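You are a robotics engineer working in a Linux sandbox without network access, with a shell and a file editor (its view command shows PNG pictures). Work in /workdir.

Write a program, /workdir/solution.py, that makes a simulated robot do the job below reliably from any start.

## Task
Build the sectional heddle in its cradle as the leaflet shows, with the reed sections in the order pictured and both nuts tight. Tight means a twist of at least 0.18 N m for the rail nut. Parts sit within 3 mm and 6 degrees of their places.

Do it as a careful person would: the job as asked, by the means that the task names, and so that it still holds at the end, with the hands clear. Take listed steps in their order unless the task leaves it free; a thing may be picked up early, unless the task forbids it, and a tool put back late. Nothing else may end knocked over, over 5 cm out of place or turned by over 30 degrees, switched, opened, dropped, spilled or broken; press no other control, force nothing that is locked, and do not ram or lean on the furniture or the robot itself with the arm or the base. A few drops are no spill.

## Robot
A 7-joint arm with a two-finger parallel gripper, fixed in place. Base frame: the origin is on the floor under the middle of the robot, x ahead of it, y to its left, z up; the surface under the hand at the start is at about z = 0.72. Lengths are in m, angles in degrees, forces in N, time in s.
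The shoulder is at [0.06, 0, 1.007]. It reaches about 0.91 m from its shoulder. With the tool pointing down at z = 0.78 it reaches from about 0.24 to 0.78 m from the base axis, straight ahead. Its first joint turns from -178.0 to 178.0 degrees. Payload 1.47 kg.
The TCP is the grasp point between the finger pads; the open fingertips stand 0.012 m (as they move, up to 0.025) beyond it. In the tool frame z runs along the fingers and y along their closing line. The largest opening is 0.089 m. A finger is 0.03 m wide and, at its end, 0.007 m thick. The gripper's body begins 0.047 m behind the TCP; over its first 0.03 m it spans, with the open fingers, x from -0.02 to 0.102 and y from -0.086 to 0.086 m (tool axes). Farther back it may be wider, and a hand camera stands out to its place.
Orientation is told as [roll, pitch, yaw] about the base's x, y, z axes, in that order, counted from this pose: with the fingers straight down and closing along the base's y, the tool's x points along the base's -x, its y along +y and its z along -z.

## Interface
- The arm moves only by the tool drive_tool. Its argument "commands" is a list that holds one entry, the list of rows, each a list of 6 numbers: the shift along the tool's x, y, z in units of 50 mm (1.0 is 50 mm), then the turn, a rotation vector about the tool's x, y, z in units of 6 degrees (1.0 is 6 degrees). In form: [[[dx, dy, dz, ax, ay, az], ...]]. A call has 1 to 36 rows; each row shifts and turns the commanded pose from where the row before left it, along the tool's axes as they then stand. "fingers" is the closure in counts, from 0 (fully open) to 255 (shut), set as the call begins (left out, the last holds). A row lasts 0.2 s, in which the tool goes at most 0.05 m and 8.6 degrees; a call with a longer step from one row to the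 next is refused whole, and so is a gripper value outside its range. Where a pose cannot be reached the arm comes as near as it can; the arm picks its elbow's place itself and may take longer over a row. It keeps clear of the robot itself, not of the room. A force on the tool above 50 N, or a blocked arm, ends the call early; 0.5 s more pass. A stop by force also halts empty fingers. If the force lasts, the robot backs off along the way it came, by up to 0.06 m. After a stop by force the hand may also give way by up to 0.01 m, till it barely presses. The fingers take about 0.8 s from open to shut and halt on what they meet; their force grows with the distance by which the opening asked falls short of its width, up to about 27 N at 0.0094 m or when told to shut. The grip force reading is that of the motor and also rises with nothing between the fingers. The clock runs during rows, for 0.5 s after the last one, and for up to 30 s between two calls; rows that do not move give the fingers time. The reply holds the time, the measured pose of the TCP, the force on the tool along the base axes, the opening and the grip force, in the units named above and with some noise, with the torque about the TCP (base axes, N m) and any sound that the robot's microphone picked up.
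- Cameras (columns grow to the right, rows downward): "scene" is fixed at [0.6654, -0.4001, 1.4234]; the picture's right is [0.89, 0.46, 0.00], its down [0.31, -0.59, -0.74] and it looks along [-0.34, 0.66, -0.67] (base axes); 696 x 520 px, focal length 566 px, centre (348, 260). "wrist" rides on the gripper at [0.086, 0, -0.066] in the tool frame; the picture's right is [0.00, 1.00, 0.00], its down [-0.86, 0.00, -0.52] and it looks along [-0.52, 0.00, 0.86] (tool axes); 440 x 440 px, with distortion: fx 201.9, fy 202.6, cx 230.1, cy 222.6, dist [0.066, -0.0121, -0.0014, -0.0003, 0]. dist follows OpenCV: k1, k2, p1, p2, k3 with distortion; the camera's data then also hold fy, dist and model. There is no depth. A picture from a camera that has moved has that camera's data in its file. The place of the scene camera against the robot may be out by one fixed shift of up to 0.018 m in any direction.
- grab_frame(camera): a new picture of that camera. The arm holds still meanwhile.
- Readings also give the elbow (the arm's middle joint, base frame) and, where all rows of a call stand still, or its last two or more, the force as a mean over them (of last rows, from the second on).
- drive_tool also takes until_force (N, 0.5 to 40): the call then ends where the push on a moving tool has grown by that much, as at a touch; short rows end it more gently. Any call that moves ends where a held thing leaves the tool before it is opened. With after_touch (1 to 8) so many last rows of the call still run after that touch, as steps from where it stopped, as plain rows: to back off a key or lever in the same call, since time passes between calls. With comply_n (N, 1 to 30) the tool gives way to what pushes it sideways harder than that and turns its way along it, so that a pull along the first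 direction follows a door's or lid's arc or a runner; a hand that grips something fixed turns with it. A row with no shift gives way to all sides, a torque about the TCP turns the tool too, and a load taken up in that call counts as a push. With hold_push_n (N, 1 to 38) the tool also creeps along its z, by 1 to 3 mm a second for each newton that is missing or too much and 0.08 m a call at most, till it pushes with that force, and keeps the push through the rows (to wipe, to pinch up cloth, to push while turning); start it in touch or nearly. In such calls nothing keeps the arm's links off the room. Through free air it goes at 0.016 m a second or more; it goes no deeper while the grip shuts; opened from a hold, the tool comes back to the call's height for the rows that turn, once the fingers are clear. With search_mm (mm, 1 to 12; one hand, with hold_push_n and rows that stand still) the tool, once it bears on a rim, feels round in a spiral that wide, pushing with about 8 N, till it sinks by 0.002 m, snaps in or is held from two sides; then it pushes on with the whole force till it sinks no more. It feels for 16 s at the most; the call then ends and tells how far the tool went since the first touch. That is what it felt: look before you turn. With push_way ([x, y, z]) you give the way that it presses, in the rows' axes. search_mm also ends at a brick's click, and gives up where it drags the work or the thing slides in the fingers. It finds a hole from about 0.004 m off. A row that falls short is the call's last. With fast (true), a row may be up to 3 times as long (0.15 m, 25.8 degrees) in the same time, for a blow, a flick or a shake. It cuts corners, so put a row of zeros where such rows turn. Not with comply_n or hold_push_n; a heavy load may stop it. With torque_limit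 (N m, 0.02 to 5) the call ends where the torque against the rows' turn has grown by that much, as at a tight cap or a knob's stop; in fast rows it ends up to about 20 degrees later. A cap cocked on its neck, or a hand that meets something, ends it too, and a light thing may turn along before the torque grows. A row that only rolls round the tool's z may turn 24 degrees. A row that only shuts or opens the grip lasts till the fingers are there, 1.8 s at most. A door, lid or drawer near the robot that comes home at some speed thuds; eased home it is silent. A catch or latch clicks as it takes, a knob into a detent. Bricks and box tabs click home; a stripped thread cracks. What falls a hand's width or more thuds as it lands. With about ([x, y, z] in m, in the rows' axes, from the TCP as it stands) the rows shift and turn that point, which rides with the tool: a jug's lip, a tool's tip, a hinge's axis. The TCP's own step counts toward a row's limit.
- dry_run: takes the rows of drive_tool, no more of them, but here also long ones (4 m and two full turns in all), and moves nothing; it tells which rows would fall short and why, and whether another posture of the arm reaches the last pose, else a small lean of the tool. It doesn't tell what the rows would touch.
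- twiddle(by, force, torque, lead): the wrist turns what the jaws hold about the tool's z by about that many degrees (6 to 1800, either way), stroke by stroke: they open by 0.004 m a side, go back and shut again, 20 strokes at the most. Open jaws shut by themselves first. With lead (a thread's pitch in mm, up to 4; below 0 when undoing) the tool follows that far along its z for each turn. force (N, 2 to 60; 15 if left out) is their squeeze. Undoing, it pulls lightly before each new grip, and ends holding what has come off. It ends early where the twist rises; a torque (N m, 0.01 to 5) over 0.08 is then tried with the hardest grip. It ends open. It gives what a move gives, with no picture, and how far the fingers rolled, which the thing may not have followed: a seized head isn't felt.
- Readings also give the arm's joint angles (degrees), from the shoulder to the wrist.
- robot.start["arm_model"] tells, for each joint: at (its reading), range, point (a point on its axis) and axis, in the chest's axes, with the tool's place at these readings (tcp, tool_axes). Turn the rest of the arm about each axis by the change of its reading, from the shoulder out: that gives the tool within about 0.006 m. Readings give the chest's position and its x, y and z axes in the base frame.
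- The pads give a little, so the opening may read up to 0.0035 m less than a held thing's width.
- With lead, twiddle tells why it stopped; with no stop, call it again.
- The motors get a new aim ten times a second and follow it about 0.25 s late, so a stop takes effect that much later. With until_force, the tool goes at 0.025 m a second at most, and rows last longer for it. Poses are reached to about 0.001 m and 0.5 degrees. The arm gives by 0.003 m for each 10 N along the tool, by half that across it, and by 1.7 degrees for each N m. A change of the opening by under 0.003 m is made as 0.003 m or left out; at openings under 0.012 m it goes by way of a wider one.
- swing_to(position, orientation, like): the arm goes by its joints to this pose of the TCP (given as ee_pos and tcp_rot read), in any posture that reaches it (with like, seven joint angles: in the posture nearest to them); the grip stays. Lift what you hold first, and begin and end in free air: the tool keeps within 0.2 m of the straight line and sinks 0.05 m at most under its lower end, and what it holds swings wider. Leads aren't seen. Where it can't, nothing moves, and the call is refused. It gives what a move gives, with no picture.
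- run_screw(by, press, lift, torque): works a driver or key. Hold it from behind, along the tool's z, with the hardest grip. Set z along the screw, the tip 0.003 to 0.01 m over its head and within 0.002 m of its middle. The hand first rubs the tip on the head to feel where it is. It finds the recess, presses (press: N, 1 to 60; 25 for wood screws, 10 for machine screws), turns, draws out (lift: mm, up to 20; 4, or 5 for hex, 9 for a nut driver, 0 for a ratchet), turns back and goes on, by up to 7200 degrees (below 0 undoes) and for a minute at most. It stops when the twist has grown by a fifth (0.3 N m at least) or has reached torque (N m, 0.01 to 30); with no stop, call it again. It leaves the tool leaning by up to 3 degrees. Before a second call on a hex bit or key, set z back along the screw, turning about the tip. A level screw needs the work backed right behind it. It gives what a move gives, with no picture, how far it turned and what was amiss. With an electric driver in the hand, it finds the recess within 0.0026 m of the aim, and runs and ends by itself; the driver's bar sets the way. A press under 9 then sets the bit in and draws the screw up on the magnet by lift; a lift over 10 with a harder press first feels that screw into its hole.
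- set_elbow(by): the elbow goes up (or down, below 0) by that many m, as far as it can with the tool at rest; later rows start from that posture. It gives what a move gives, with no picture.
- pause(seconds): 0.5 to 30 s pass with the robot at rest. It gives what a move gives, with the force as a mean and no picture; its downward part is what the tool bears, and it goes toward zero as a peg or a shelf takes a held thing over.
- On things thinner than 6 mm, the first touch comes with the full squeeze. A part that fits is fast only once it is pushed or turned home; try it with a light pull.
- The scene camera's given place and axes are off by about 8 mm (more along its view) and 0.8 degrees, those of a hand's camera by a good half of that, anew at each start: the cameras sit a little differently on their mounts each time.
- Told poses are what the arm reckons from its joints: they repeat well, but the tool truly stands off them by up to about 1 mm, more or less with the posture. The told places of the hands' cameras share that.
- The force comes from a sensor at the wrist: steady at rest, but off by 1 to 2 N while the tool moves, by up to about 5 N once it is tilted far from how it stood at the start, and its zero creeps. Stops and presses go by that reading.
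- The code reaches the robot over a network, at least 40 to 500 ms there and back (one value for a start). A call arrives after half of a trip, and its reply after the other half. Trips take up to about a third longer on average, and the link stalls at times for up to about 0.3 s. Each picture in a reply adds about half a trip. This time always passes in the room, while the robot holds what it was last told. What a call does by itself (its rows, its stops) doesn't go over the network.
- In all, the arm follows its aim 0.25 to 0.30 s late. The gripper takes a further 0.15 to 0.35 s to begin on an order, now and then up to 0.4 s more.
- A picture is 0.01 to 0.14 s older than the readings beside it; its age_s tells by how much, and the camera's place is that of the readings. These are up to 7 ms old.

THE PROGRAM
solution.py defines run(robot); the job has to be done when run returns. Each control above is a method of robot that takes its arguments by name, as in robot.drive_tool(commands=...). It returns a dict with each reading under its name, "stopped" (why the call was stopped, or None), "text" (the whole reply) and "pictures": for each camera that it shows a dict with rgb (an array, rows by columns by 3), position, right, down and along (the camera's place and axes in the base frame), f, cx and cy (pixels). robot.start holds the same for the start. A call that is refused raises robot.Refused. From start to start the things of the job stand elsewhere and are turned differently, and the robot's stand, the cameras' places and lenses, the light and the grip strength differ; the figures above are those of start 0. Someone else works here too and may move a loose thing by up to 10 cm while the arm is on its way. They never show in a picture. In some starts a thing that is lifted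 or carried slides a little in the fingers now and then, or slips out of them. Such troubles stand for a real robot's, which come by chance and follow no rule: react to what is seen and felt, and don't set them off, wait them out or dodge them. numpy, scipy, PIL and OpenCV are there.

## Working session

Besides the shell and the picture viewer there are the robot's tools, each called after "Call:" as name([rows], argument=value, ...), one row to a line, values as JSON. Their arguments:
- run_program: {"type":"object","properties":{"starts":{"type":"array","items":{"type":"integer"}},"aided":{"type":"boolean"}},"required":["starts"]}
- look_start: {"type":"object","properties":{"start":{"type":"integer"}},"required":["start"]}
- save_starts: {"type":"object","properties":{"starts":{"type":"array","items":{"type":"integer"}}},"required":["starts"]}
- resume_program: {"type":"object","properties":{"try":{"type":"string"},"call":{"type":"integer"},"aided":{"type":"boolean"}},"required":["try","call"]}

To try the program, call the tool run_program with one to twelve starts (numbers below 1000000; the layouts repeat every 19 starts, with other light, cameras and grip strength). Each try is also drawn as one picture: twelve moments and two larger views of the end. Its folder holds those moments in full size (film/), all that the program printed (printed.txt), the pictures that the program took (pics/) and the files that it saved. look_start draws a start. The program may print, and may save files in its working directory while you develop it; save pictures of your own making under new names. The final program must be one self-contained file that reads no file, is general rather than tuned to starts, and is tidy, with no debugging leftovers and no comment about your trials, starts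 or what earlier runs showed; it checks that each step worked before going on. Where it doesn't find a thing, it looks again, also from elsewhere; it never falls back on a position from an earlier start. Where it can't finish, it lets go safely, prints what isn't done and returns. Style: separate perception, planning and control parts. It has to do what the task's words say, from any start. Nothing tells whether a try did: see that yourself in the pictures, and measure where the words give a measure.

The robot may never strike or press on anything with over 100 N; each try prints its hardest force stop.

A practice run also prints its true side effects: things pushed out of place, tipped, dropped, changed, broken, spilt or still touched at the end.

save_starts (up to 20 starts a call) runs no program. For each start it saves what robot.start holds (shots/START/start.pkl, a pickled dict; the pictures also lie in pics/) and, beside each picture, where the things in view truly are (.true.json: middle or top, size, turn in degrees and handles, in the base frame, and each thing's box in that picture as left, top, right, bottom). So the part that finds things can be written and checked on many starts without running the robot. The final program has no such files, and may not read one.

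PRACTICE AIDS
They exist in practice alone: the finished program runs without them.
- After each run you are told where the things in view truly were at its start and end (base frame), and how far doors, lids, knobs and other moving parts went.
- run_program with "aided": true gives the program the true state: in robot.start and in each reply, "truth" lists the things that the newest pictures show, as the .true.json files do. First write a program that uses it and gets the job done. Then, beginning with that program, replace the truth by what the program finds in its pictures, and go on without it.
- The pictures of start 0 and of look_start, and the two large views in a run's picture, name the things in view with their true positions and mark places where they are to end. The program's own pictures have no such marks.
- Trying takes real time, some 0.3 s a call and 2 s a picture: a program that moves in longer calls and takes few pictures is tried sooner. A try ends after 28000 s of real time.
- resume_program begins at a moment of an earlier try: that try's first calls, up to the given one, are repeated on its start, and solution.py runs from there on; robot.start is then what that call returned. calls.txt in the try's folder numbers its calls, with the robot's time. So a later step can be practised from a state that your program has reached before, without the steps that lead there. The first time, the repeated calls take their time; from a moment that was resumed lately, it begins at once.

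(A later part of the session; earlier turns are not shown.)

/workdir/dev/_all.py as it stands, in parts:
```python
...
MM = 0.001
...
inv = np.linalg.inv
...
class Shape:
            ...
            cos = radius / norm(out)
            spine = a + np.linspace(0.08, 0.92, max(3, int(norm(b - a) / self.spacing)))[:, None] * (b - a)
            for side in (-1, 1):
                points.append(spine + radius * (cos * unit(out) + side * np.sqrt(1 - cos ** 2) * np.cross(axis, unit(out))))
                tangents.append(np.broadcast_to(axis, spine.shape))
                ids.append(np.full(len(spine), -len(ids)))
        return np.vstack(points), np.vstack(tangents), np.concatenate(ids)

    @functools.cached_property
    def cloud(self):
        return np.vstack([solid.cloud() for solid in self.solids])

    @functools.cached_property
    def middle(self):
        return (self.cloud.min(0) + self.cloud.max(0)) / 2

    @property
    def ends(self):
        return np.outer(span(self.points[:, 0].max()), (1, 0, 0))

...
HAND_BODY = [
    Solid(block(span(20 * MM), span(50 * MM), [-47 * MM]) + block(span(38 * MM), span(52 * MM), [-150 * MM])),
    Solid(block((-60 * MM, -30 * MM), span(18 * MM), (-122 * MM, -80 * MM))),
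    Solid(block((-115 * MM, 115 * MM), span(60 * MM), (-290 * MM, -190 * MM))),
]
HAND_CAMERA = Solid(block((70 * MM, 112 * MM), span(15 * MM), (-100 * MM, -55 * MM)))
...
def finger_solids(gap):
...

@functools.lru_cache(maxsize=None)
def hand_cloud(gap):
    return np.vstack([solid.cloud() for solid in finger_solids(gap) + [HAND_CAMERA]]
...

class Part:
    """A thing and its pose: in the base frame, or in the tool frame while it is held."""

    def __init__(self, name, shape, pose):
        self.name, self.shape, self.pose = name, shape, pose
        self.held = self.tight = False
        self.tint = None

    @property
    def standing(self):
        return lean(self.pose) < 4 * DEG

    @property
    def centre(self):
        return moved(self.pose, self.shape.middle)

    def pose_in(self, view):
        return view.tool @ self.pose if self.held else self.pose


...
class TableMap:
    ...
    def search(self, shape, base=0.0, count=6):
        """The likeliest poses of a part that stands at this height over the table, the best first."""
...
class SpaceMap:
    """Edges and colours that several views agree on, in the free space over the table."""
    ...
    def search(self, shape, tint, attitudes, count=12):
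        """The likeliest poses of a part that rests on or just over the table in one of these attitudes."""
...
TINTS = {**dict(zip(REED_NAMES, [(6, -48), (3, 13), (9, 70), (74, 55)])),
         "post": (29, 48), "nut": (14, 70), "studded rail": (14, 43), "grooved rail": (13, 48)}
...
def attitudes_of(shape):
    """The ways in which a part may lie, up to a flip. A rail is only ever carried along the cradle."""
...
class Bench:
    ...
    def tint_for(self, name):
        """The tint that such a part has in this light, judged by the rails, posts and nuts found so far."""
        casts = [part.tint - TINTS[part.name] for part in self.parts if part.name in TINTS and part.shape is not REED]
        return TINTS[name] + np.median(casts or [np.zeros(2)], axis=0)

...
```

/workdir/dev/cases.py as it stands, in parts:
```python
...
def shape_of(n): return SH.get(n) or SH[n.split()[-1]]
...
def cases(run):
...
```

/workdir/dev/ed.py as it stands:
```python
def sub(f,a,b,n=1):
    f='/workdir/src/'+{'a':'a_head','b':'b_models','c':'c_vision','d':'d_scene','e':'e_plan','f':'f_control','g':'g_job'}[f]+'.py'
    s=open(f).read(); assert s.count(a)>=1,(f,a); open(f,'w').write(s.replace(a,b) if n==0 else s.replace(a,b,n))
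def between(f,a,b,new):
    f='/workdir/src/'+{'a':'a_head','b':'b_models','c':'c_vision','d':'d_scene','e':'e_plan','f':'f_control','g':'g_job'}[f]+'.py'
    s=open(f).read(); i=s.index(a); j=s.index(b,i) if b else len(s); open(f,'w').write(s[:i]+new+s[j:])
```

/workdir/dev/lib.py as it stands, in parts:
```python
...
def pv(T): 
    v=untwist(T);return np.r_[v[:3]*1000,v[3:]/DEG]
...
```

```bash
cd /workdir && cat src/f_control.py
```

```text
# ======================================================================================
# Control: the arm
# ======================================================================================

STROKE = 110 * DEG


class Setback(Exception):
    """A step did not work out and has to be tried afresh."""


class Arm:
    """Moves the hand in base coordinates and takes pictures."""

    def __init__(self, robot):
        self.robot, self.reply = robot, robot.start
        self.kinematics = Kinematics(robot.start)
        self.hand_camera, self.room_camera = Camera(True), Camera(False)
        self.aim, self.held_width = self.pose, None

    @property
    def pose(self):
        axes = Rotation.from_euler("xyz", self.reply["tcp_rot"], degrees=True).as_matrix()
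        return frame(axes @ TOOL_DOWN[:3, :3], self.reply["ee_pos"])

    @property
    def gap(self):
        return float(np.clip(self.reply["finger_gap"], 0, FULL_OPENING))

    @property
    def holding(self):
        return self.held_width is not None and abs(self.gap - self.held_width) < 3.5 * MM

    def drive(self, rows, **options):
        """One call. Tells whether it was stopped, and raises if that was not asked for or the load is gone."""
        try:
            self.reply = self.robot.drive_tool(commands=[np.round(rows, 6).tolist()], **options)
        except self.robot.Refused as refusal:
            raise Setback(f"a move was refused ({refusal})") from None
        stopped = self.reply["stopped"]
        if self.held_width and not self.holding:
            self.aim = self.pose
            raise Setback("the part is not in the fingers")
        if stopped and not {"until_force", "hold_push_n", "torque_limit"} & set(options):
            self.aim = self.pose
            raise Setback(f"the move ended early ({stopped})")
        if not options and norm(self.reply["wrist_force"]) > 15:
            self.aim = self.pose
            raise Setback("the hand presses on something")
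        return bool(stopped)

    def follow(self, path, rest=0, **options):
        """Drives through the poses, one a row, then stands for some rows. Tells whether a touch ended it."""
        path = list(path)
        path += [path[-1] if path else self.aim] * rest
        while path:
            chunk, path = path[:36], path[36:]
            touched = self.drive([untwist(inv(a) @ b) / spreads(50, 50, 50, 6, 6, 6)
                                  for a, b in zip([self.aim] + chunk, chunk)], **options)
            start, self.aim = self.aim, chunk[-1]
            if touched:
                way = unit(self.aim[:3, 3] - start[:3, 3])
                self.aim = shift(*(way * (way @ (self.pose - self.aim)[:3, 3]))) @ self.aim
            miss = untwist(inv(self.aim) @ self.pose)
            if norm(miss[:3]) > 6 * MM or norm(miss[3:]) > 2.5 * DEG:
                self.aim = self.pose
                if not options:
                    raise Setback("the arm falls short of its aim")
            if touched:
                return True
            path = [self.aim @ inv(chunk[-1]) @ pose for pose in path]
        return False

    def spin_to(self, target):
        """About what turn round the vertical leads to the target, the way that the last joint allows."""
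        joints = self.kinematics.solve(target)
        if joints is None or distance(self.aim, target) + norm(turning(self.aim, target, 0)) * 0.1 < 0.03:
            return 0.0
        return self.kinematics.spin(np.array(self.reply["joint angles"]) * DEG, joints)

    def move(self, target, step=0.01, rest=0):
        self.follow(line(self.aim, target, step), rest)

    def rise(self, height, rest=0):
        self.move(shift(z=height) @ self.aim, 0.015, rest)

    def feel(self, targets, force, rest=0):
        """Slow straight moves that end at a touch. Tells whether they did."""
        path = []
        for start, end in zip([self.aim] + targets, targets):
            count = int(np.ceil(distance(start, end) / (5 * MM)))
            path += poses_along(start, end, np.arange(1, count + 1) / count)
        return self.follow(path, rest, until_force=force)

    def sink(self, depth, force, rest=0):
        return self.feel([shift(z=-depth) @ self.aim], force, rest)

    def open(self, gap):
        counts = np.interp(gap / MM, [0, 18.8, 29.6, 36.8, 54, 71.6, 88.8], [255, 200, 170, 150, 100, 50, 0])
        self.held_width = None
        self.follow([], 3, fingers=int(round(counts)))

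    def close(self, width):
        self.held_width = width
        self.follow([], 5, fingers=255)

    def twiddle(self, torque, pitch):
        """Turns a nut down its thread for a while, stroke by stroke."""
        self.held_width = None
        self.reply = self.robot.twiddle(by=1800, force=15, torque=torque, lead=pitch / MM)
        self.aim = self.pose

    def roll(self, angle, rows, **options):
        return self.follow([self.aim @ turn("z", angle * (k + 1) / rows) for k in range(rows)], **options)

    def wring(self, width, torque, rows):
        """One clockwise stroke with the hardest grip. Tells whether the torque was reached."""
        back = -(STROKE / 2 + self.reply["joint angles"][6] * DEG)
        self.roll(back, 1 + int(abs(back) / (20 * DEG)), rest=2)
        self.close(width)
        reached = self.roll(STROKE, rows, torque_limit=torque)
        self.open(width + 12 * MM)
        return reached

    def swing(self, target):
        """Rises, goes to a pose high over the table and arrives with the elbow up and the wrist bent down."""
        target = self.kinematics.drawn_in(shift(z=CRUISE_HEIGHT - target[2, 3]) @ target)
        joints = self.kinematics.solve(target)
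        angles = Rotation.from_matrix(target[:3, :3] @ TOOL_DOWN[:3, :3].T).as_euler("xyz", degrees=True)
        with contextlib.suppress(Setback):
            self.move(self.kinematics.drawn_in(shift(z=max(0, CRUISE_HEIGHT - self.aim[2, 3])) @ self.aim), 0.015)
        if abs(bearing_of(target) - bearing_of(self.aim)) > 90 * DEG:
            self.swing(lookout_pose((bearing_of(target) + bearing_of(self.aim)) / 2))
        with contextlib.suppress(self.robot.Refused):
            if joints is not None:
                self.reply = self.robot.swing_to(position=target[:3, 3].tolist(), orientation=angles.tolist(),
                                                 like=(joints / DEG).tolist())
                self.aim = self.pose
        self.follow(line(self.aim, target, 0.03, self.spin_to(target)), 1)

    def raise_elbow(self):
        """The elbow wanders sideways over many moves; this puts it back on top."""
        if abs(self.reply["joint angles"][2]) > 30:
            print("   elbow", self.reply["joint angles"], self.reply["elbow"], self.reply["ee_pos"])  # DEV
            self.reply = self.robot.set_elbow(by=0.3)
            print("   elbow", self.reply["joint angles"], self.reply["elbow"], self.reply["ee_pos"], self.reply["time"])  # DEV

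    def look(self):
        """A picture from the hand. The moves that follow are reckoned from the pose that it tells."""
        view = View(self.robot.grab_frame(camera="wrist")["pictures"]["wrist"], self.hand_camera, self.gap)
        self.aim = view.tool
        return view

    def look_from_room(self):
        return View(self.robot.grab_frame(camera="scene")["pictures"]["scene"], self.room_camera, self.gap, self.pose)


# ======================================================================================
# Control: handling the parts
# ======================================================================================

HOVER, DRAG_FORCE = 3.5 * MM, 4
TIGHT_TORQUE, AMPLE_TORQUE, THREAD_PITCH = 0.18, 0.23, 1 * MM
NUDGES = [(0, 0, 0), (0, 0, 0), (1, 0, 0), (-1, 0, 0), (0, 1, 0), (0, -1, 0), (0, 0, 1), (0, 0, -1),
          (1, 1, 0), (-1, -1, 0), (1, -1, 0), (-1, 1, 0), (2, 0, 0), (-2, 0, 0)]


class Handler:
    """Picks parts up and fits them to their seats, by sight and by touch."""

    def __init__(self, arm, bench, planner):
        self.arm, self.bench, self.planner = arm, bench, planner
        self.hold = self.way_back = None

    def travel(self, target, rest=4):
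        """Goes over all things to the target, or to a pose straight above it."""
        arm, step = self.arm, 0.025 if self.hold else 0.033
        cloud = hand_cloud(round(arm.gap + 1 * MM, 3))
        if self.hold:
            cloud = np.vstack([cloud, moved(self.hold.part.pose, self.hold.part.shape.cloud) + (0, 0, 5 * MM)])
        arm.follow(self.planner.terrain().route(arm.aim, target, step, arm.spin_to(target), cloud), rest)

    def tour(self, poses):
        """Takes a picture from each pose, or from as near to it as the arm gets."""
        views = []
        for pose in poses:
            self.travel(self.arm.kinematics.drawn_in(pose), rest=5)
            self.arm.raise_elbow()
            views.append(self.arm.look())
        return views

    def watch(self):
        view = self.arm.look()
        self.hold.update(view, self.bench.parts)
        return view

    def approach(self, part, grip):
        """Goes near the grip's pose on a part, and checks the part's place from there."""
        overlap = self.planner.terrain().overlap(moved(self.arm.aim, grip.cloud), 4 * MM)
        if overlap > 0:
            self.arm.rise(overlap)
        self.arm.open(grip.opening)
        back = way_in(part.pose @ grip.tool)
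        self.travel(shift(*back * 45 * MM) @ part.pose @ grip.tool)
        self.arm.raise_elbow()
        if not self.bench.confirm(part, [self.arm.look()], AT_KNOWN_HEIGHT):
            self.bench.parts.remove(part)
            raise Setback(f"the {part.name} is not where it was")
        near = shift(*back * 35 * MM) @ part.pose @ grip.tool
        self.arm.move(shift(z=max(0, self.arm.aim[2, 3] - near[2, 3] - 10 * MM)) @ near)
        return near

    def reach(self, part, grip):
        """Brings the open fingers round a part and closes them. A grip that fails is not tried again."""
        near, target = self.approach(part, grip), part.pose @ grip.tool
        try:
            if self.arm.feel([near, target], 6):
                if distance(self.arm.aim, target) > 2 * MM:
                    raise Setback(f"the fingers met something on the way to the {part.name}")
                self.arm.rise(1.5 * MM)
            self.arm.close(grip.width)
        except Setback:
            self.planner.failed_poses.append(target)
            self.bench.parts.remove(part)
            raise

    def pick(self, part, grip):
        arm = self.arm
        self.reach(part, grip)
        cradle, socket = self.bench.shaped(CRADLE)[0], {REED: TENON, POST: PEG_HEIGHT}.get(part.shape, 0.0)
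        home = Seat(part.name, part.shape, cradle, inv(cradle.pose) @ part.pose, socket * part.standing)
        self.way_back = Plan(part, grip, home, np.eye(4), np.eye(4))
        if home.guided and part.shape is POST:
            self.bench.parts.append(Part("peg", PEG, part.pose))
        view = arm.look()
        print("   closed", arm.gap, untwist(inv(part.pose @ grip.tool) @ view.tool) / U)  # DEV
        self.hold = Hold(part, grip, view.tool)
        self.hold.update(view, self.bench.parts)
        arm.rise(30 * MM, 3)
        self.watch()

    def aim(self, plan, offset, tolerance):
        """Looks and corrects till the held part is at this offset from its seat."""
        swivel = np.clip(tolerance / plan.part.shape.ends.max(), 0.15 * DEG, 0.6 * DEG)
        for gain in 1.0, 0.7, 0.7, 0.7, 0.7, None:
            view = self.watch()
            self.bench.confirm(plan.seat.base, [view], NEARLY_KNOWN)
            miss = untwist(inv(offset) @ plan.offset_at(view.tool))
            print("   miss", miss / U)  # DEV
            miss[3:] *= np.abs(miss[3:]) > [0.7 * DEG, max(swivel, 0.4 * DEG), swivel]
            if gain is None or (norm(miss[:2]) < tolerance and abs(miss[2]) < 3 * tolerance and not miss[3:].any()):
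                return
            place = plan.seat.pose @ offset
            self.arm.move(place @ inv(twist(gain * miss)) @ inv(place) @ view.tool, rest=2)

    def heights_left(self, plan):
        """How far the two ends of the held part are above its seat."""
        offset = plan.offset_at(self.watch().tool)
        print("   left", untwist(offset) / U, self.arm.reply["wrist_force"], self.arm.reply["ft_torque"])  # DEV
        return moved(offset, plan.part.shape.ends)[:, 2]

    def bring(self, plan):
        """Carries the held part to just over its seat. A long part keeps higher, as its ends may droop."""
        arm, height = self.arm, plan.seat.guided + 12 * MM + 0.09 * plan.part.shape.ends.max()
        self.travel(plan.tool_at(plan.aside @ shift(z=height)))
        reached = plan.offset_at(arm.aim)[2, 3]
        if reached > height + 20 * MM:
            self.aim(plan, plan.aside @ shift(z=reached), 1.5 * MM)
            arm.feel([plan.tool_at(plan.aside @ shift(z=height))], 5, rest=2)
        self.bench.confirm(plan.seat.base, [self.watch()], AT_KNOWN_HEIGHT)
        arm.move(plan.tool_at(shift(z=height - 5 * MM)))
        arm.move(plan.tool_at(shift(z=plan.seat.guided + HOVER)), rest=2)

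    def enter(self, plan):
        """Feels the held part past the rim of its seat. Where it lands on the rim, it tries a little aside."""
        guided = plan.seat.guided
        for x, y, swivel in np.array(NUDGES) * (1.8 * MM if plan.part.shape is REED else 1.1 * MM):
            self.aim(plan, upright(x, y, guided + HOVER, swivel / STUD_X), 0.6 * MM)
            self.arm.sink(HOVER + 8 * MM, 5, rest=1)
            left = self.heights_left(plan)
            if left.max() <= guided - 4 * MM:
                return left.max()
            self.arm.rise(guided + HOVER - left.min(), 2)
        raise Setback(f"the {plan.part.name} does not go in")

    def insert(self, plan):
        """Fits the held part and presses it home; a nut goes as far as its thread. Tells the height left.

        A slide along a reed is hard to see, so one that is well in and goes no further is taken to be home."""
        self.bring(plan)
        left = self.enter(plan)
        for force in 6, 12, 20:
            self.arm.sink(left + 5 * MM, force)
            left = self.heights_left(plan).max()
            if plan.part.shape is NUT:
                return left
            if left < (9 * MM if plan.part.shape is REED and force > 6 else 2 * MM):
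                return 0.0
        raise Setback(f"the {plan.part.name} does not go home")

    def set_down(self, plan):
        """Lowers the held part on a spot that does not guide it. Tells the height left."""
        self.travel(shift(z=25 * MM) @ plan.tool_at())
        self.watch()
        self.arm.move(shift(z=max(20 * MM, self.arm.aim[2, 3] - plan.tool_at()[2, 3])) @ plan.tool_at())
        self.arm.feel([shift(z=-5 * MM) @ plan.tool_at()], 4)
        self.arm.rise(1 * MM)
        return 0.0

    def place(self, plan):
        left = self.insert(plan) if plan.seat.guided else self.set_down(plan)
        plan.part.pose, plan.part.held = shift(z=left) @ plan.seat.pose, False
        self.hold = None

    def drag(self, drag):
        """Presses lightly on a part and takes it along. It has to be found anew afterwards."""
        arm, part = self.arm, drag.part
        near = self.approach(part, drag)
        arm.feel([near, shift(z=-6 * MM) @ part.pose @ drag.tool], DRAG_FORCE)
        self.bench.parts.remove(part)
        arm.follow(line(arm.aim, shift(*drag.way) @ arm.aim, 2.5 * MM), hold_push_n=DRAG_FORCE, push_way=(-arm.aim[2, :3]).tolist())
        arm.aim = arm.pose
        arm.rise(40 * MM)

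    def tip(self, fork):
        """Stands the studded rail up by a stud, and draws that end back from what it has toppled off.
        It has to be found anew afterwards."""
        arm, rail = self.arm, fork.part
        near = self.approach(rail, fork)
        *rolling, drawn_back = [rail.pose @ tool for tool in fork.tools]
        self.planner.failed_poses.append(rolling[0])
        self.bench.parts.remove(rail)
        if not arm.feel([near, *rolling], 8):
            arm.close(2 * STUD_RADIUS)
            arm.feel([drawn_back], 8)
            arm.sink(25 * MM, 4)
            arm.open(fork.opening)
        arm.move(shift(*way_in(arm.aim) * 80 * MM) @ arm.aim)

    def withdraw(self, part, grip):
        """Lets go, backs off and checks that the part has stayed."""
        self.bench.parts.remove(part)
        self.arm.open(grip.opening)
        for rise in 45 * MM, 30 * MM:
            self.arm.rise(rise, 3)
            if self.bench.shows(part, [self.arm.look()]):
                return self.bench.parts.append(part)
        raise Setback(f"the {part.name} did not stay in place")

    def wring_tight(self, grip):
        """Tells whether the nut is felt to be tight. Weak fingers slip short of the ample torque, but each
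        further slow stroke still adds to the margin."""
        if not any(self.arm.wring(grip.width, TIGHT_TORQUE, 14) for _ in range(10)):
            return False
        for _ in range(10):
            if self.arm.wring(grip.width, AMPLE_TORQUE, 36):
                break
        return True

    def screw(self, nut, seat, grip):
        """Turns the nut between the fingers down till it is tight."""
        arm = self.arm
        for _ in range(6):
            arm.twiddle(AMPLE_TORQUE, THREAD_PITCH)
            print("   twiddle", arm.reply["fingers rolled"], arm.reply["strokes"])  # DEV
            nut.pose = seat.pose @ shift(z=1.5 * MM)
            if not self.bench.confirm(nut, [arm.look()], ON_THREAD):
                raise Setback("the nut is not on its stud")
            print("   nut at", untwist(inv(seat.pose) @ nut.pose) / U, untwist(inv(seat.pose) @ arm.aim @ inv(grip.tool)) / U)  # DEV
            height = max(0.0, (inv(seat.pose) @ nut.pose)[2, 3])
            nut.pose = seat.pose @ shift(z=height)
            place = upright(*nut.pose[:3, 3], heading(arm.aim) - heading(grip.tool))
            arm.move(shift(z=1.5 * MM) @ place @ grip.tool, rest=2)
            if height < 1.5 * MM and self.wring_tight(grip):
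                nut.pose, nut.tight = seat.pose, True
                return
        raise Setback("the nut does not get tight")

    def let_go(self):
        """Puts a part that is still held back where it came from, or else lowers it, and frees the hand."""
        arm = self.arm
        for put_away in lambda: self.place(self.way_back), lambda: arm.sink(0.2, 5):
            if self.hold and arm.holding:
                with contextlib.suppress(Setback):
                    put_away()
        if self.hold:
            self.bench.parts.remove(self.hold.part)
        self.hold = None
        with contextlib.suppress(Setback):
            arm.open(min(max(arm.gap, arm.held_width or 0) + 12 * MM * bool(arm.held_width), FULL_OPENING))
            arm.rise(max(0.0, self.bench.origin[2, 3] + 0.19 - arm.aim[2, 3]))
```

```bash
cd /workdir && cat src/g_job.py; cat dev/lib.py dev/ed.py dev/t_log.py dev/t_pics.py dev/brief.sh dev/replay.py dev/t_rp.py
```

```text
# ======================================================================================
# The job
# ======================================================================================

SURVEYS, STEPS = 14, 50


class Builder:
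    def __init__(self, robot):
        self.arm = Arm(robot)
        self.bench = self.planner = self.handler = None
        self.searches = 0

    def find_cradle(self):
        """Spots the cradle from the room's camera, or else from the hand at several bearings."""
        arm = self.arm
        cradle = spot_cradle(View(arm.robot.start["pictures"]["scene"], arm.room_camera, arm.gap, arm.pose))
        for bearing in 50, 0, -50, -100, 100:
            if cradle is None:
                arm.swing(lookout_pose(bearing * DEG))
                cradle = next((x for x in map(spot_cradle, (arm.look_from_room(), arm.look())) if x is not None), None)
        if cradle is None:
            raise Setback("the cradle is not in sight")
        self.bench = Bench(cradle)
        self.planner = Planner(arm.kinematics, self.bench)
        self.handler = Handler(arm, self.bench, self.planner)

    def survey(self, variant):
        """Looks the table over, from other places for each variant, and takes stock. A part that several
        searches do not find may lie under another one, so the work then goes on as far as it can."""
        if not self.bench or not self.bench.shaped(CRADLE):
            self.find_cradle()
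        poses = survey_poses(self.bench.origin, variant)
        self.arm.swing(poses[0])
        self.bench.take_stock(self.handler.tour(poses))
        print("survey", len(REC.log), untwist(self.arm.hand_camera.error) / U)  # DEV
        print([(part.name, *(untwist(inv(self.bench.origin) @ part.pose) / U)[[0, 1, 2]].round().astype(int).tolist(), round(float(getattr(part, "share", 0)), 2), *np.round(part.tint if part.shape is REED else []).astype(int).tolist()) for part in self.bench.parts])  # DEV
        missing = self.bench.missing()
        self.searches = self.searches + 1 if missing else 0
        if 0 < self.searches < 4 or {"cradle", "leaflet"} & set(missing):
            raise Setback("not found: " + ", ".join(missing))

    def carry_out(self, plan):
        print("   grip", plan.part.name, round(heading(inv(self.bench.origin) @ plan.part.pose @ plan.grip.tool) / DEG), round(heading(plan.turned @ plan.grip.tool) / DEG), round(plan.grip.tilt / DEG), plan.grip.tool[:3, 3] / MM, "to", untwist(inv(self.bench.origin) @ plan.seat.pose) / U)  # DEV
        self.handler.pick(plan.part, plan.grip)
        self.handler.place(plan)
        if plan.seat.guided and plan.grip in STRAIGHT_NUT_GRIPS:
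            self.handler.screw(plan.part, plan.seat, plan.grip)
        self.handler.withdraw(plan.part, plan.grip)

    def stage_nuts(self):
        """Moves nuts that could not be gripped straight at the end to where they can."""
        for nut in self.bench.loose("nut"):
            plan = self.planner.awkward(nut) and self.planner.relocation(nut, self.arm.aim)
            if plan:
                print("relocating", len(REC.log), plan.seat.on_base[:2, 3])  # DEV
                self.carry_out(plan)

    def fill(self, seat):
        """Takes one step toward filling the seat. A part that has fallen is seen to before its twin."""
        self.stage_nuts()
        print(seat.name, self.arm.reply["time"], len(REC.log))  # DEV
        for part in sorted(self.bench.loose(seat.name), key=lambda part: (part.standing, distance(part.pose, seat.pose))):
            print("fallen", untwist(inv(self.bench.origin) @ part.pose) / U) if not part.standing else None  # DEV
            step = self.planner.next_step(part, seat, self.arm.aim)
            if isinstance(step, Drag):
                print("drag", step.way @ self.bench.origin[:3, :3] / MM)  # DEV
                self.handler.drag(step)
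                raise Setback(f"the {part.name} had to be dragged clear")
            if isinstance(step, Fork):
                self.handler.tip(step)
                raise Setback(f"the {part.name} had to be stood up")
            if step:
                return self.carry_out(step)
        raise Setback(f"no way was found to bring the {seat.name} to its place")

    def tighten(self, nut, seat):
        """Finishes a nut that is on its stud already."""
        grip = next(self.planner.usable(STRAIGHT_NUT_GRIPS, nut.pose, self.planner.terrain(nut)), [None])[0]
        if not grip:
            raise Setback("no way was found to grip the nut on its stud")
        self.handler.reach(nut, grip)
        self.handler.screw(nut, seat, grip)
        self.handler.withdraw(nut, grip)

    def undone(self):
        """The empty seats in the leaflet's order, then those with a slack nut; each with what sits there."""
        pairs = [(seat, self.bench.occupant(seat)) for seat in self.bench.seats()]
        return ([(seat, part) for seat, part in pairs if not part]
                + [(seat, part) for seat, part in pairs if part and part.shape is NUT and not part.tight])

    def inspect(self):
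        """The names of the heddle's parts that a last look does not bear out."""
        views = self.handler.tour(inspection_poses(self.bench.origin))
        self.arm.rise(80 * MM)
        return [seat.name for seat in self.bench.seats() if not self.bench.bears_out(seat, views)]

    def build(self):
        """Works through the seats step by step. The table is surveyed at first and after each setback."""
        surveys, informed = 0, False
        for _ in range(STEPS):
            try:
                if not informed:
                    surveys += 1
                    self.survey(surveys - 1)
                    informed = True
                if not self.undone():
                    doubts = ", ".join(self.inspect())
                    print(f"Fitted, but not borne out at the end: {doubts}." if doubts else "The heddle is built and tight.")
                    return
                seat, part = self.undone()[0]
                self.tighten(part, seat) if part else self.fill(seat)
            except Setback as setback:
                print(f"Setback: {setback}.")
                print(len(REC.log))  # DEV
                informed = False
                if self.handler:
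                    self.handler.let_go()
                if surveys == SURVEYS:
                    break
        names = [seat.name for seat, _ in self.undone()] if self.bench and self.bench.seats() else ["everything"]
        print("Not done:", ", ".join(names) or "the last check")


def run(robot):
    Builder(robot).build()
import sys,glob,pickle,json,os,time
sys.path.insert(0,'/workdir/dev')
from mont import mont
exec(compile(''.join(open(f).read() for f in sorted(glob.glob('/workdir/src/*.py'))),'/workdir/dev/_all.py','exec'))
open('/workdir/dev/_all.py','w').write(''.join(open(f).read() for f in sorted(glob.glob('/workdir/src/*.py'))))
np.set_printoptions(precision=2,suppress=True,linewidth=200)
def draw(view,parts,s=2,allparts=None,crop=None):
    im=cv2.resize(view.rgb,None,fx=s,fy=s,interpolation=cv2.INTER_CUBIC)
    for p in parts:
        for o in outlines(p,[view],allparts or parts):
            px,n,_=o.drawn();off,c=o.measure(1.)
            for q,f,k,w in zip(px,off,c,o.weights):
                col=(0,255,0) if abs(f)<.5 and k>2 else (0,200,255) if abs(f)<1 and k>2 else (255,0,255)
                cv2.circle(im,tuple(((q+.5)*s-.5).round().astype(int).tolist()),1 if s>2 else 0,col,-1)
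    if crop is not None: im=im[crop[1]*s:crop[3]*s,crop[0]*s:crop[2]*s]
    return im
def pv(T): 
    v=untwist(T);return np.r_[v[:3]*1000,v[3:]/DEG]
def truth(start):
    L=[]
    for c in ['scene','wrist']:
        L+=[((t['name'],tuple(t['centre'])),t) for t in json.load(open(f'/workdir/shots/{start}/pics/000_{c}.true.json'))['things']]
    return list(dict(L).values())
class Fake: pass
def load(run):
    L=pickle.load(open(f'/workdir/runs/{run}/log.pkl','rb'));r=Fake();r.start=L[0][2];arm=Arm(r);V={}
    for i,(n,k,rep) in enumerate(L):
        if isinstance(rep,str): continue
        if n=='grab_frame':
            c=k['camera'];V[i]=View(rep['pictures'][c],arm.hand_camera if c=='wrist' else arm.room_camera,arm.gap,arm.pose)
        elif 'ee_pos' in rep: arm.reply=rep
    return arm,L,V
def sub(f,a,b,n=1):
    f='/workdir/src/'+{'a':'a_head','b':'b_models','c':'c_vision','d':'d_scene','e':'e_plan','f':'f_control','g':'g_job'}[f]+'.py'
    s=open(f).read(); assert s.count(a)>=1,(f,a); open(f,'w').write(s.replace(a,b) if n==0 else s.replace(a,b,n))
def between(f,a,b,new):
    f='/workdir/src/'+{'a':'a_head','b':'b_models','c':'c_vision','d':'d_scene','e':'e_plan','f':'f_control','g':'g_job'}[f]+'.py'
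    s=open(f).read(); i=s.index(a); j=s.index(b,i) if b else len(s); open(f,'w').write(s[:i]+new+s[j:])
import pickle,sys,numpy as np
L=pickle.load(open(f'/workdir/runs/{sys.argv[1]}/log.pkl','rb'))
for i in range(int(sys.argv[2]),min(len(L),int(sys.argv[3])+1)):
    n,k,r=L[i]
    if n=='grab_frame': continue
    if isinstance(r,str): print(i,n,r,np.round(k.get('commands',[[0]])[0][:2],2).tolist());continue
    print(i,n,len(k['commands'][0]) if 'commands' in k else '',{a:b for a,b in k.items() if a!='commands'},r['ee_pos'],r['tcp_rot'],r['joint angles'],r['finger_gap'],(r['stopped'] or '')[:30], *([r['text'][:int(sys.argv[4])]] if sys.argv[4:] else []))
import pickle,sys,numpy as np,cv2
L=pickle.load(open(f'/workdir/runs/{sys.argv[1]}/log.pkl','rb'))
ims=[]
for i in range(int(sys.argv[2]),int(sys.argv[3])+1):
    n,k,r=L[i]
    if n=='grab_frame' and 'wrist' in r['pictures']:
        im=np.array(r['pictures']['wrist']['rgb'],np.uint8)[...,::-1].copy();cv2.putText(im,str(i),(5,20),0,.7,(0,0,255),2);ims.append(im)
ims=ims[::1+(len(ims)-1)//8]
while len(ims)>4 and len(ims)%4: ims.append(ims[0]*0)
cv2.imwrite('/workdir/v/v.png',np.vstack([np.hstack(ims[k:k+4]) for k in range(0,len(ims),4)]))
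#!/bin/bash
# condensed log up to the n-th setback
/workdir/dev/show.sh $1 | awk -v N=${2:-9} '/^Setback/{n++} n<N || (n==N && /^Setback/)' | python3 -c "
import sys,re
out=''
for l in sys.stdin:
    l=l.rstrip();s=l.strip();w=s.split()
    if not w: continue
    if not l.startswith(' '):
        out+='\n'+(l[:100] if not l.startswith('[(') else 'stock '+' '.join(re.findall(r'\'(\w)\w* reed\', [-\d]+, [-\d]+, [-\d]+, ([\d.]+)',l).__repr__().replace('\'','').replace(',','').split()))
    elif w[0]=='miss': out+='.'
    elif w[0]=='hold':
        if 'SLID' in s: out+=' SLID'+re.search(r'\[.*?\]',s).group(0)
    elif w[0]=='left': out+=' L'+re.search(r'\[.*?\]',s).group(0).replace('[ ','[').split(']')[0].split()[2].join('[]')
    elif w[0]=='confirm':
        v=float(re.search(r' ([\d.]+) \[',s).group(1))
        if v<.55: out+=' c(%s %.2f)'%(w[1],v)
    elif w[0]=='shows': out+=' shows '+re.search(r' ([\d.]+) \[',s).group(1)
    elif 'TOUCH' in s: out+=' T'+w[0]
    elif w[0] in('closed',): pass
    elif w[0]=='grip': out+=' g%s/%s/%s'%tuple(w[1:4])
    else: out+=' {'+s[:140]+'}'
print(out)
"
import pickle,sys,io,contextlib,copy,numpy as np,cv2,os
class Stop(BaseException): pass
class Replay:
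    class Refused(Exception): pass
    def __init__(s,L,until,hook=None): s.L=L;s.i=0;s.start=L[0][2];s.until=until;s.log=[0];s.hook=hook
    def __getattr__(s,name):
        def call(**k):
            if s.hook: s.hook(s.i)
            s.i+=1;s.log.append(0)
            if s.i>s.until or s.i>=len(s.L): raise Stop
            n,kk,r=s.L[s.i]
            assert n==name,(s.i,n,name)
            if isinstance(r,str): raise s.Refused(r)
            return r
        return call
def replay(run,until,hook=None,src=None,quiet=True,patch=None):
    """runs the run's own solution on its log; returns (globals, builder)"""
    code=open(src or f'/workdir/runs/{run}/solution.py').read().split('import pickle as _pk')[0]
    G={'__name__':'sol'};exec(compile(code,src or f'/workdir/runs/{run}/solution.py','exec'),G)
    np.set_printoptions(precision=2,suppress=True,linewidth=220)
    L=pickle.load(open(f'/workdir/runs/{run}/log.pkl','rb'))
    r=Replay(L,until);G['REC']=r
    if patch: patch(G)
    b=G['Builder'](r)
    look=b.arm.look;b.views={}
    def look2(*a,**k):
        v=look(*a,**k);b.views[r.i]=v;return v
    b.arm.look=look2
    r.hook=(lambda i:hook(i,b,G)) if hook else None
    try:
        with contextlib.redirect_stdout(io.StringIO() if quiet else sys.stdout): b.build()
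    except Stop: pass
    return G,b
def draw(G,view,parts,s=2,allparts=None,crop=None):
    im=cv2.resize(view.rgb,None,fx=s,fy=s,interpolation=cv2.INTER_CUBIC)
    for p in parts:
        for o in G['outlines'](p,[view],allparts or parts):
            px,n,_=o.drawn();off,c=o.measure(1.)
            for q,f,k,w in zip(px,off,c,o.weights):
                col=(0,255,0) if abs(f)<.5 and k>2 else (0,200,255) if abs(f)<1 and k>2 else (255,0,255)
                cv2.circle(im,tuple(((q+.5)*s-.5).round().astype(int).tolist()),2 if s>5 else 1 if s>2 else 0,col,-1)
    if crop is not None: im=im[crop[1]*s:crop[3]*s,crop[0]*s:crop[2]*s]
    return im
from replay import *
run=sys.argv[1];crop=[int(a) for a in sys.argv[2].split(',')];idx=[int(a) for a in sys.argv[3:]];ims=[]
L=pickle.load(open(f"/workdir/runs/{run}/log.pkl","rb"));idx=[next(j for j in range(i,len(L)) if L[j][0]=="grab_frame") for i in idx];del L
s=max(1,min(int(1500/min(len(idx),4)/(crop[2]-crop[0])),int(1100/(crop[3]-crop[1]))))
def hook(i,b,G):
    if i in idx:
        ims.append(draw(G,b.views[i],b.bench.parts,s,crop=crop))
        if b.handler and b.handler.hold: print(i,b.handler.hold.part.name,G["untwist"](b.handler.hold.part.pose@G['TOOL_DOWN'])/G['spreads'](1,1,1,1,1,1),file=sys.stderr)
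replay(run,max(idx),hook)
while len(ims)>4 and len(ims)%4: ims.append(ims[0]*0)
cv2.imwrite('/workdir/v/v.png',np.vstack([np.hstack(ims[k:k+4]) for k in range(0,len(ims),4)])[...,::-1])
```

```bash
cd /workdir && dmesg 2>/dev/null | tail -5; cat /sys/fs/cgroup/memory.max /sys/fs/cgroup/memory.peak /sys/fs/cgroup/memory.events 2>/dev/null; free -m; for s in 59 68 63 65 70 72 73 69; do echo == $s; cat runs/035_start$s/printed.txt | cut -c1-400; awk '{if (NR>1 && $2-p>15) print "  gap", $1, $2-p; p=$2}' runs/035_start$s/calls.txt; done; for s in 67 58 62; do echo == $s;  awk '{if (NR>1 && $2-p>15) print "  gap", $1, $2-p, $4; p=$2}' runs/035_start$s/calls.txt; ls -la --time-style=full-iso runs/035_start$s/pics | tail -3; done
```

```text
               total        used        free      shared  buff/cache   available
Mem:            3984         362        3440          13         418        3622
Swap:              0           0           0
== 59
Setback: the part is not in the fingers. | The heddle is built and tight.
cpu 106.662457087 calls 484
  gap 28 26.5
  gap 85 16.9
  gap 393 66.2
  gap 396 62.2
  gap 452 67.2
  gap 455 61.6
== 68
Setback: the grooved rail does not go home. | Setback: the grooved rail does not go home. | Setback: the part is not in the fingers. | The heddle is built and tight.
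cpu 117.51087766399999 calls 627
  gap 29 22.2
  gap 473 61.4
  gap 476 60.9
  gap 556 63.2
  gap 559 62
== 63
The heddle is built and tight.
cpu 77.68700216399999 calls 377
  gap 31 21.8
  gap 297 62.4
  gap 300 62.5
  gap 346 67.5
  gap 349 61.5
== 65
The heddle is built and tight.
cpu 78.130237299 calls 367
  gap 31 22.9
  gap 297 62.8
  gap 300 61.3
  gap 344 64.1
  gap 347 61.5
== 70
The heddle is built and tight.
cpu 79.513272358 calls 364
  gap 29 25.3
  gap 298 65.6
  gap 301 61.1
  gap 337 66.4
  gap 340 62.7
== 72
The heddle is built and tight.
cpu 78.777047152 calls 364
  gap 29 23
  gap 299 66.1
  gap 302 62
  gap 340 66.6
  gap 343 62.1
== 73
The heddle is built and tight.
cpu 82.986555993 calls 393
  gap 29 26.7
  gap 309 66.6
  gap 312 62.8
  gap 366 66.2
  gap 369 62.4
== 69
The heddle is built and tight.
cpu 82.12841526400001 calls 399
  gap 31 22.8
  gap 329 66.3
  gap 332 62.8
  gap 368 66.4
  gap 371 61.4
== 67
  gap 29 22.9 drive_tool
-rw-r--r-- 1 agent agent 250650 1970-01-01 00:00:00.000000000 +0000 355_wrist.png
-rw-r--r-- 1 agent agent    280 1970-01-01 00:00:00.000000000 +0000 357_wrist.json
-rw-r--r-- 1 agent agent 236500 1970-01-01 00:00:00.000000000 +0000 357_wrist.png
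== 58
  gap 29 22.9 drive_tool
  gap 319 31.8 drive_tool
-rw-r--r-- 1 agent agent 237976 1970-01-01 00:00:00.000000000 +0000 393_wrist.png
-rw-r--r-- 1 agent agent    279 1970-01-01 00:00:00.000000000 +0000 395_wrist.json
-rw-r--r-- 1 agent agent 228863 1970-01-01 00:00:00.000000000 +0000 395_wrist.png
== 62
  gap 29 24.1 drive_tool
  gap 64 18.2 drive_tool
-rw-r--r-- 1 agent agent 267890 1970-01-01 00:00:00.000000000 +0000 367_wrist.png
-rw-r--r-- 1 agent agent    281 1970-01-01 00:00:00.000000000 +0000 370_wrist.json
-rw-r--r-- 1 agent agent 264697 1970-01-01 00:00:00.000000000 +0000 370_wrist.png
```

View /workdir/runs/035_start58/film.png

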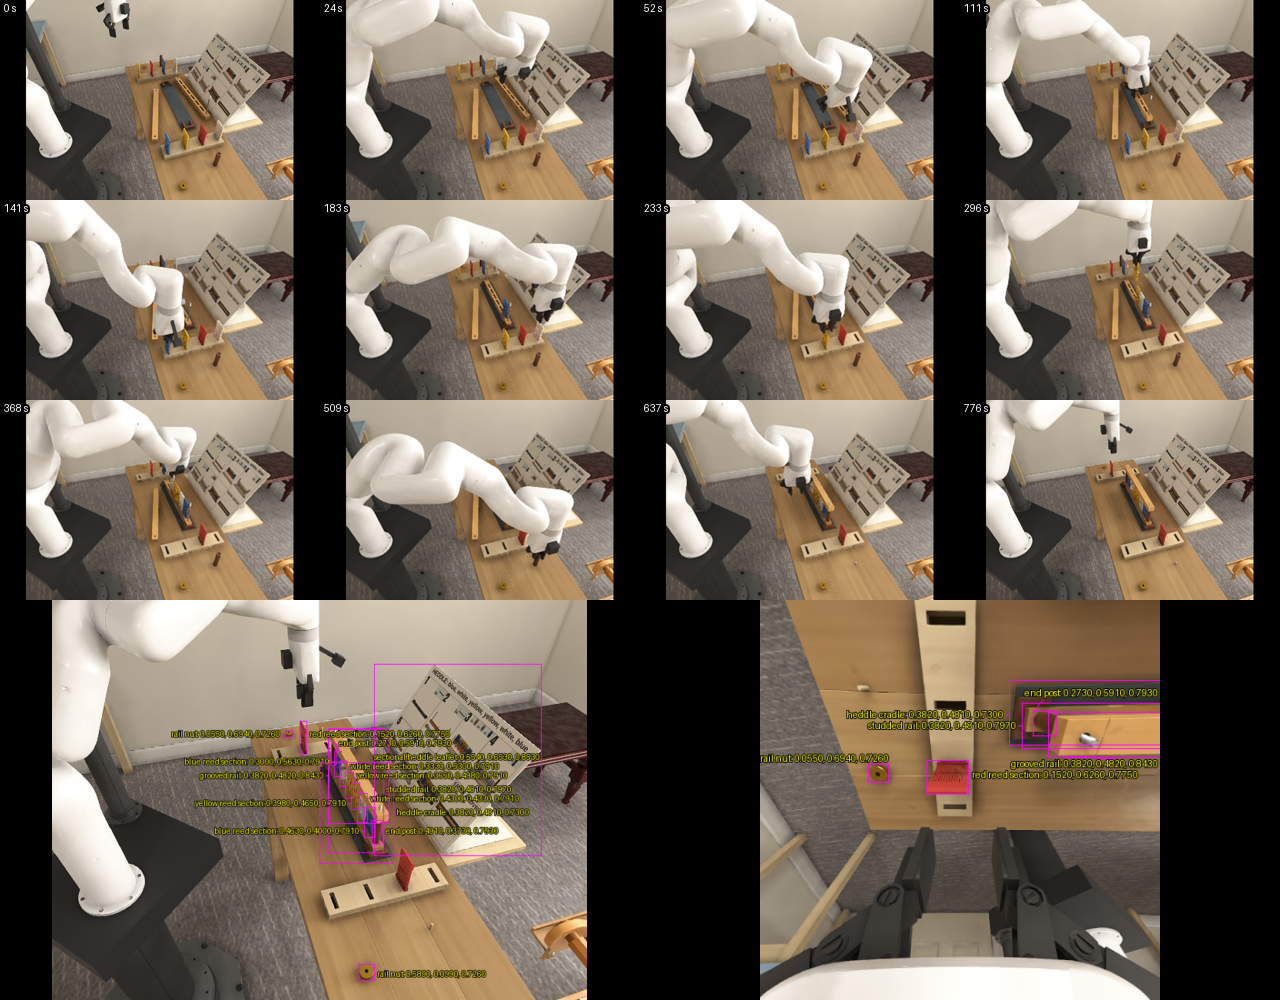

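```bash
cd /workdir && ls -ld --time-style=full-iso runs/035_*/film | awk '{print $7,$9}' | sort; cd dev; grep -n "^Setback" -A1 ../runs/035_start75/out.txt | grep -v "^--" | paste - - | cut -c1-150;  grep -n "^Setback" -A1 ../runs/035_start68/out.txt | grep -v "^--" | paste - - | cut -c1-150; timeout 550 python3 t_mem.py 035_start75 420
```

```text
04:50:39.018986000 runs/035_start62/film
04:51:48.062988912 runs/035_start67/film
04:57:25.675003152 runs/035_start58/film
04:58:07.203004903 runs/035_start72/film
04:58:40.367006302 runs/035_start70/film
04:59:49.403009214 runs/035_start65/film
05:00:14.171010258 runs/035_start63/film
05:03:11.903017755 runs/035_start69/film
05:04:09.191020171 runs/035_start73/film
05:07:51.222011912 runs/035_start59/film
05:18:08.727055581 runs/035_start75/film
05:19:30.399059026 runs/035_start68/film
265:Setback: the grooved rail does not go home.	266-297
284:Setback: the fingers met something on the way to the grooved rail.	285-333
302:Setback: the fingers met something on the way to the grooved rail.	303-368
320:Setback: the fingers met something on the way to the grooved rail.	321-403
342:Setback: the fingers met something on the way to the grooved rail.	343-440
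369:Setback: the fingers met something on the way to the grooved rail.	370-492
389:Setback: the fingers met something on the way to the grooved rail.	390-528
407:Setback: the fingers met something on the way to the grooved rail.	408-563
425:Setback: the fingers met something on the way to the grooved rail.	426-598
469:Setback: the grooved rail did not stay in place.	470-657
487:Setback: the grooved rail is not where it was.	488-690
508:Setback: the grooved rail is not where it was.	509-724
529:Setback: the grooved rail is not where it was.	530-758
550:Setback: the grooved rail is not where it was.	551-792
254:Setback: the grooved rail does not go home.	255-284
291:Setback: the grooved rail does not go home.	292-338
339:Setback: the part is not in the fingers.	340-406Bench.search cpu 2.9 rss/vm (346, 825) (344, 822) peak 378
Bench.search cpu 3.7 rss/vm (344, 822) (359, 837) peak 379
Bench.search cpu 8.4 rss/vm (359, 837) (368, 846) peak 386
Bench.search_fallen cpu 0.0 rss/vm (368, 846) (368, 846) peak 386
Bench.take_stock cpu 17.9 rss/vm (312, 768) (368, 846) peak 386
Bench.search cpu 0.0 rss/vm (875, 1352) (875, 1352) peak 909
Bench.search cpu 2.2 rss/vm (875, 1352) (875, 1352) peak 921
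Bench.search cpu 0.0 rss/vm (875, 1352) (875, 1352) peak 921
Bench.search_fallen cpu 0.0 rss/vm (875, 1352) (875, 1352) peak 921
Bench.take_stock cpu 5.4 rss/vm (874, 1352) (875, 1352) peak 921
Bench.search cpu 0.0 rss/vm (904, 1380) (904, 1380) peak 937
Bench.search cpu 2.1 rss/vm (904, 1380) (904, 1380) peak 950
Bench.search cpu 0.0 rss/vm (904, 1380) (904, 1380) peak 950
Bench.search_fallen cpu 0.0 rss/vm (904, 1380) (904, 1380) peak 950
Bench.take_stock cpu 5.2 rss/vm (903, 1380) (904, 1380) peak 950
Bench.search cpu 0.0 rss/vm (932, 1410) (932, 1410) peak 966
Bench.search cpu 2.0 rss/vm (932, 1410) (932, 1410) peak 979
Bench.search cpu 0.0 rss/vm (932, 1410) (932, 1410) peak 979
Bench.search_fallen cpu 0.0 rss/vm (932, 1410) (932, 1410) peak 979
Bench.take_stock cpu 5.1 rss/vm (932, 1409) (932, 1410) peak 979
```

```bash
cd /workdir/dev && python3 - <<'E'
from ed import *
sub('e','''    @functools.cached_property
    def cloud(self):
        return np.vstack([hand_cloud(self.opening), hand_cloud(self.width)])
''','''    @property
    def cloud(self):
        return hand_cloud(self.opening, self.width)
''')
between('b','@functools.lru_cache(maxsize=None)\ndef hand_cloud','class Part:','''@functools.lru_cache(maxsize=32)
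def hand_cloud(*gaps):
    """Points all over the hand, with its fingers at each of these openings."""
    fingers = [solid for gap in gaps for solid in finger_solids(gap)]
    return np.vstack([solid.cloud() for solid in fingers + [HAND_CAMERA]] + [solid.cloud(8 * MM) for solid in HAND_BODY])


''')
E
ls *.pkl | head -40; ls /tmp/*.pkl 2>/dev/null | head; cat > t_mem2.py <<'E'
from cases import *
import tracemalloc,io,contextlib
c=cases('013_start0')[0];b=c['bench']
tracemalloc.start();t=time.process_time()
s=SpaceMap(c['views'],b.origin,b.parts);print(len(c['views']),'init',[x//2**20 for x in tracemalloc.get_traced_memory()],time.process_time()-t, len(s.WAYS));tracemalloc.reset_peak()
for name in c['name'],'post','grooved rail':
  t=time.process_time();sh=shape_of(name);P=s.search(sh,b.tint_for(name) if 0 else TINTS[name],attitudes_of(sh));print(name,[x//2**20 for x in tracemalloc.get_traced_memory()],time.process_time()-t,pv(inv(b.origin)@P[0]),pv(inv(b.origin)@P[5]))
E
python3 t_mem2.py
```

```text
C_015_start25_170.pkl
C_019_start5_54.pkl
P_013_start0_0.pkl
P_013_start0_1.pkl
P_013_start0_2.pkl
P_013_start0_3.pkl
P_013_start0_4.pkl
P_013_start3_0.pkl
P_013_start3_1.pkl
P_013_start3_2.pkl
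P_013_start3_3.pkl
P_013_start3_4.pkl
P_013_start3_5.pkl
P_013_start5_0.pkl
P_013_start5_1.pkl
P_013_start5_2.pkl
P_013_start5_3.pkl
P_013_start5_4.pkl
P_013_start5_5.pkl
P_013_start8_0.pkl
P_013_start8_1.pkl
P_013_start8_2.pkl
P_013_start8_3.pkl
P_013_start8_4.pkl
P_014_start2_0.pkl
P_014_start5_0.pkl
P_014_start7_0.pkl
P_014_start8_0.pkl
W_022_start20.pkl
W_022_start25.pkl
W_022_start27.pkl
W_022_start32.pkl
W_022_start34.pkl
W_022_start35.pkl
/tmp/F_013_start0_0.pkl
/tmp/F_013_start0_1.pkl
/tmp/F_013_start0_3.pkl
/tmp/F_013_start3_0.pkl
/tmp/F_013_start3_1.pkl
/tmp/F_013_start3_2.pkl
/tmp/F_013_start3_3.pkl
/tmp/F_013_start3_5.pkl
/tmp/F_013_start5_0.pkl
/tmp/F_013_start5_1.pkl
12 init [274, 448] 8.972786782 45
blue reed [274, 314] 12.100627375999998 [133.99 -56.44   5.5   76.87 -55.85 -55.85] [148.99 -50.44  14.5   76.87 -55.85 -55.85]
post [274, 314] 1.8663190360000002 [  80.93    6.73   33.02  108.67    8.7  -134.19] [-28.26  -8.28  36.14  -4.4   83.92   4.88]
grooved rail [275, 316] 27.58600759 [  -2.34 -144.52   35.5   -89.73   -8.24    8.24] [ -0.31 -16.    48.56 -59.99   2.72   1.57]
```

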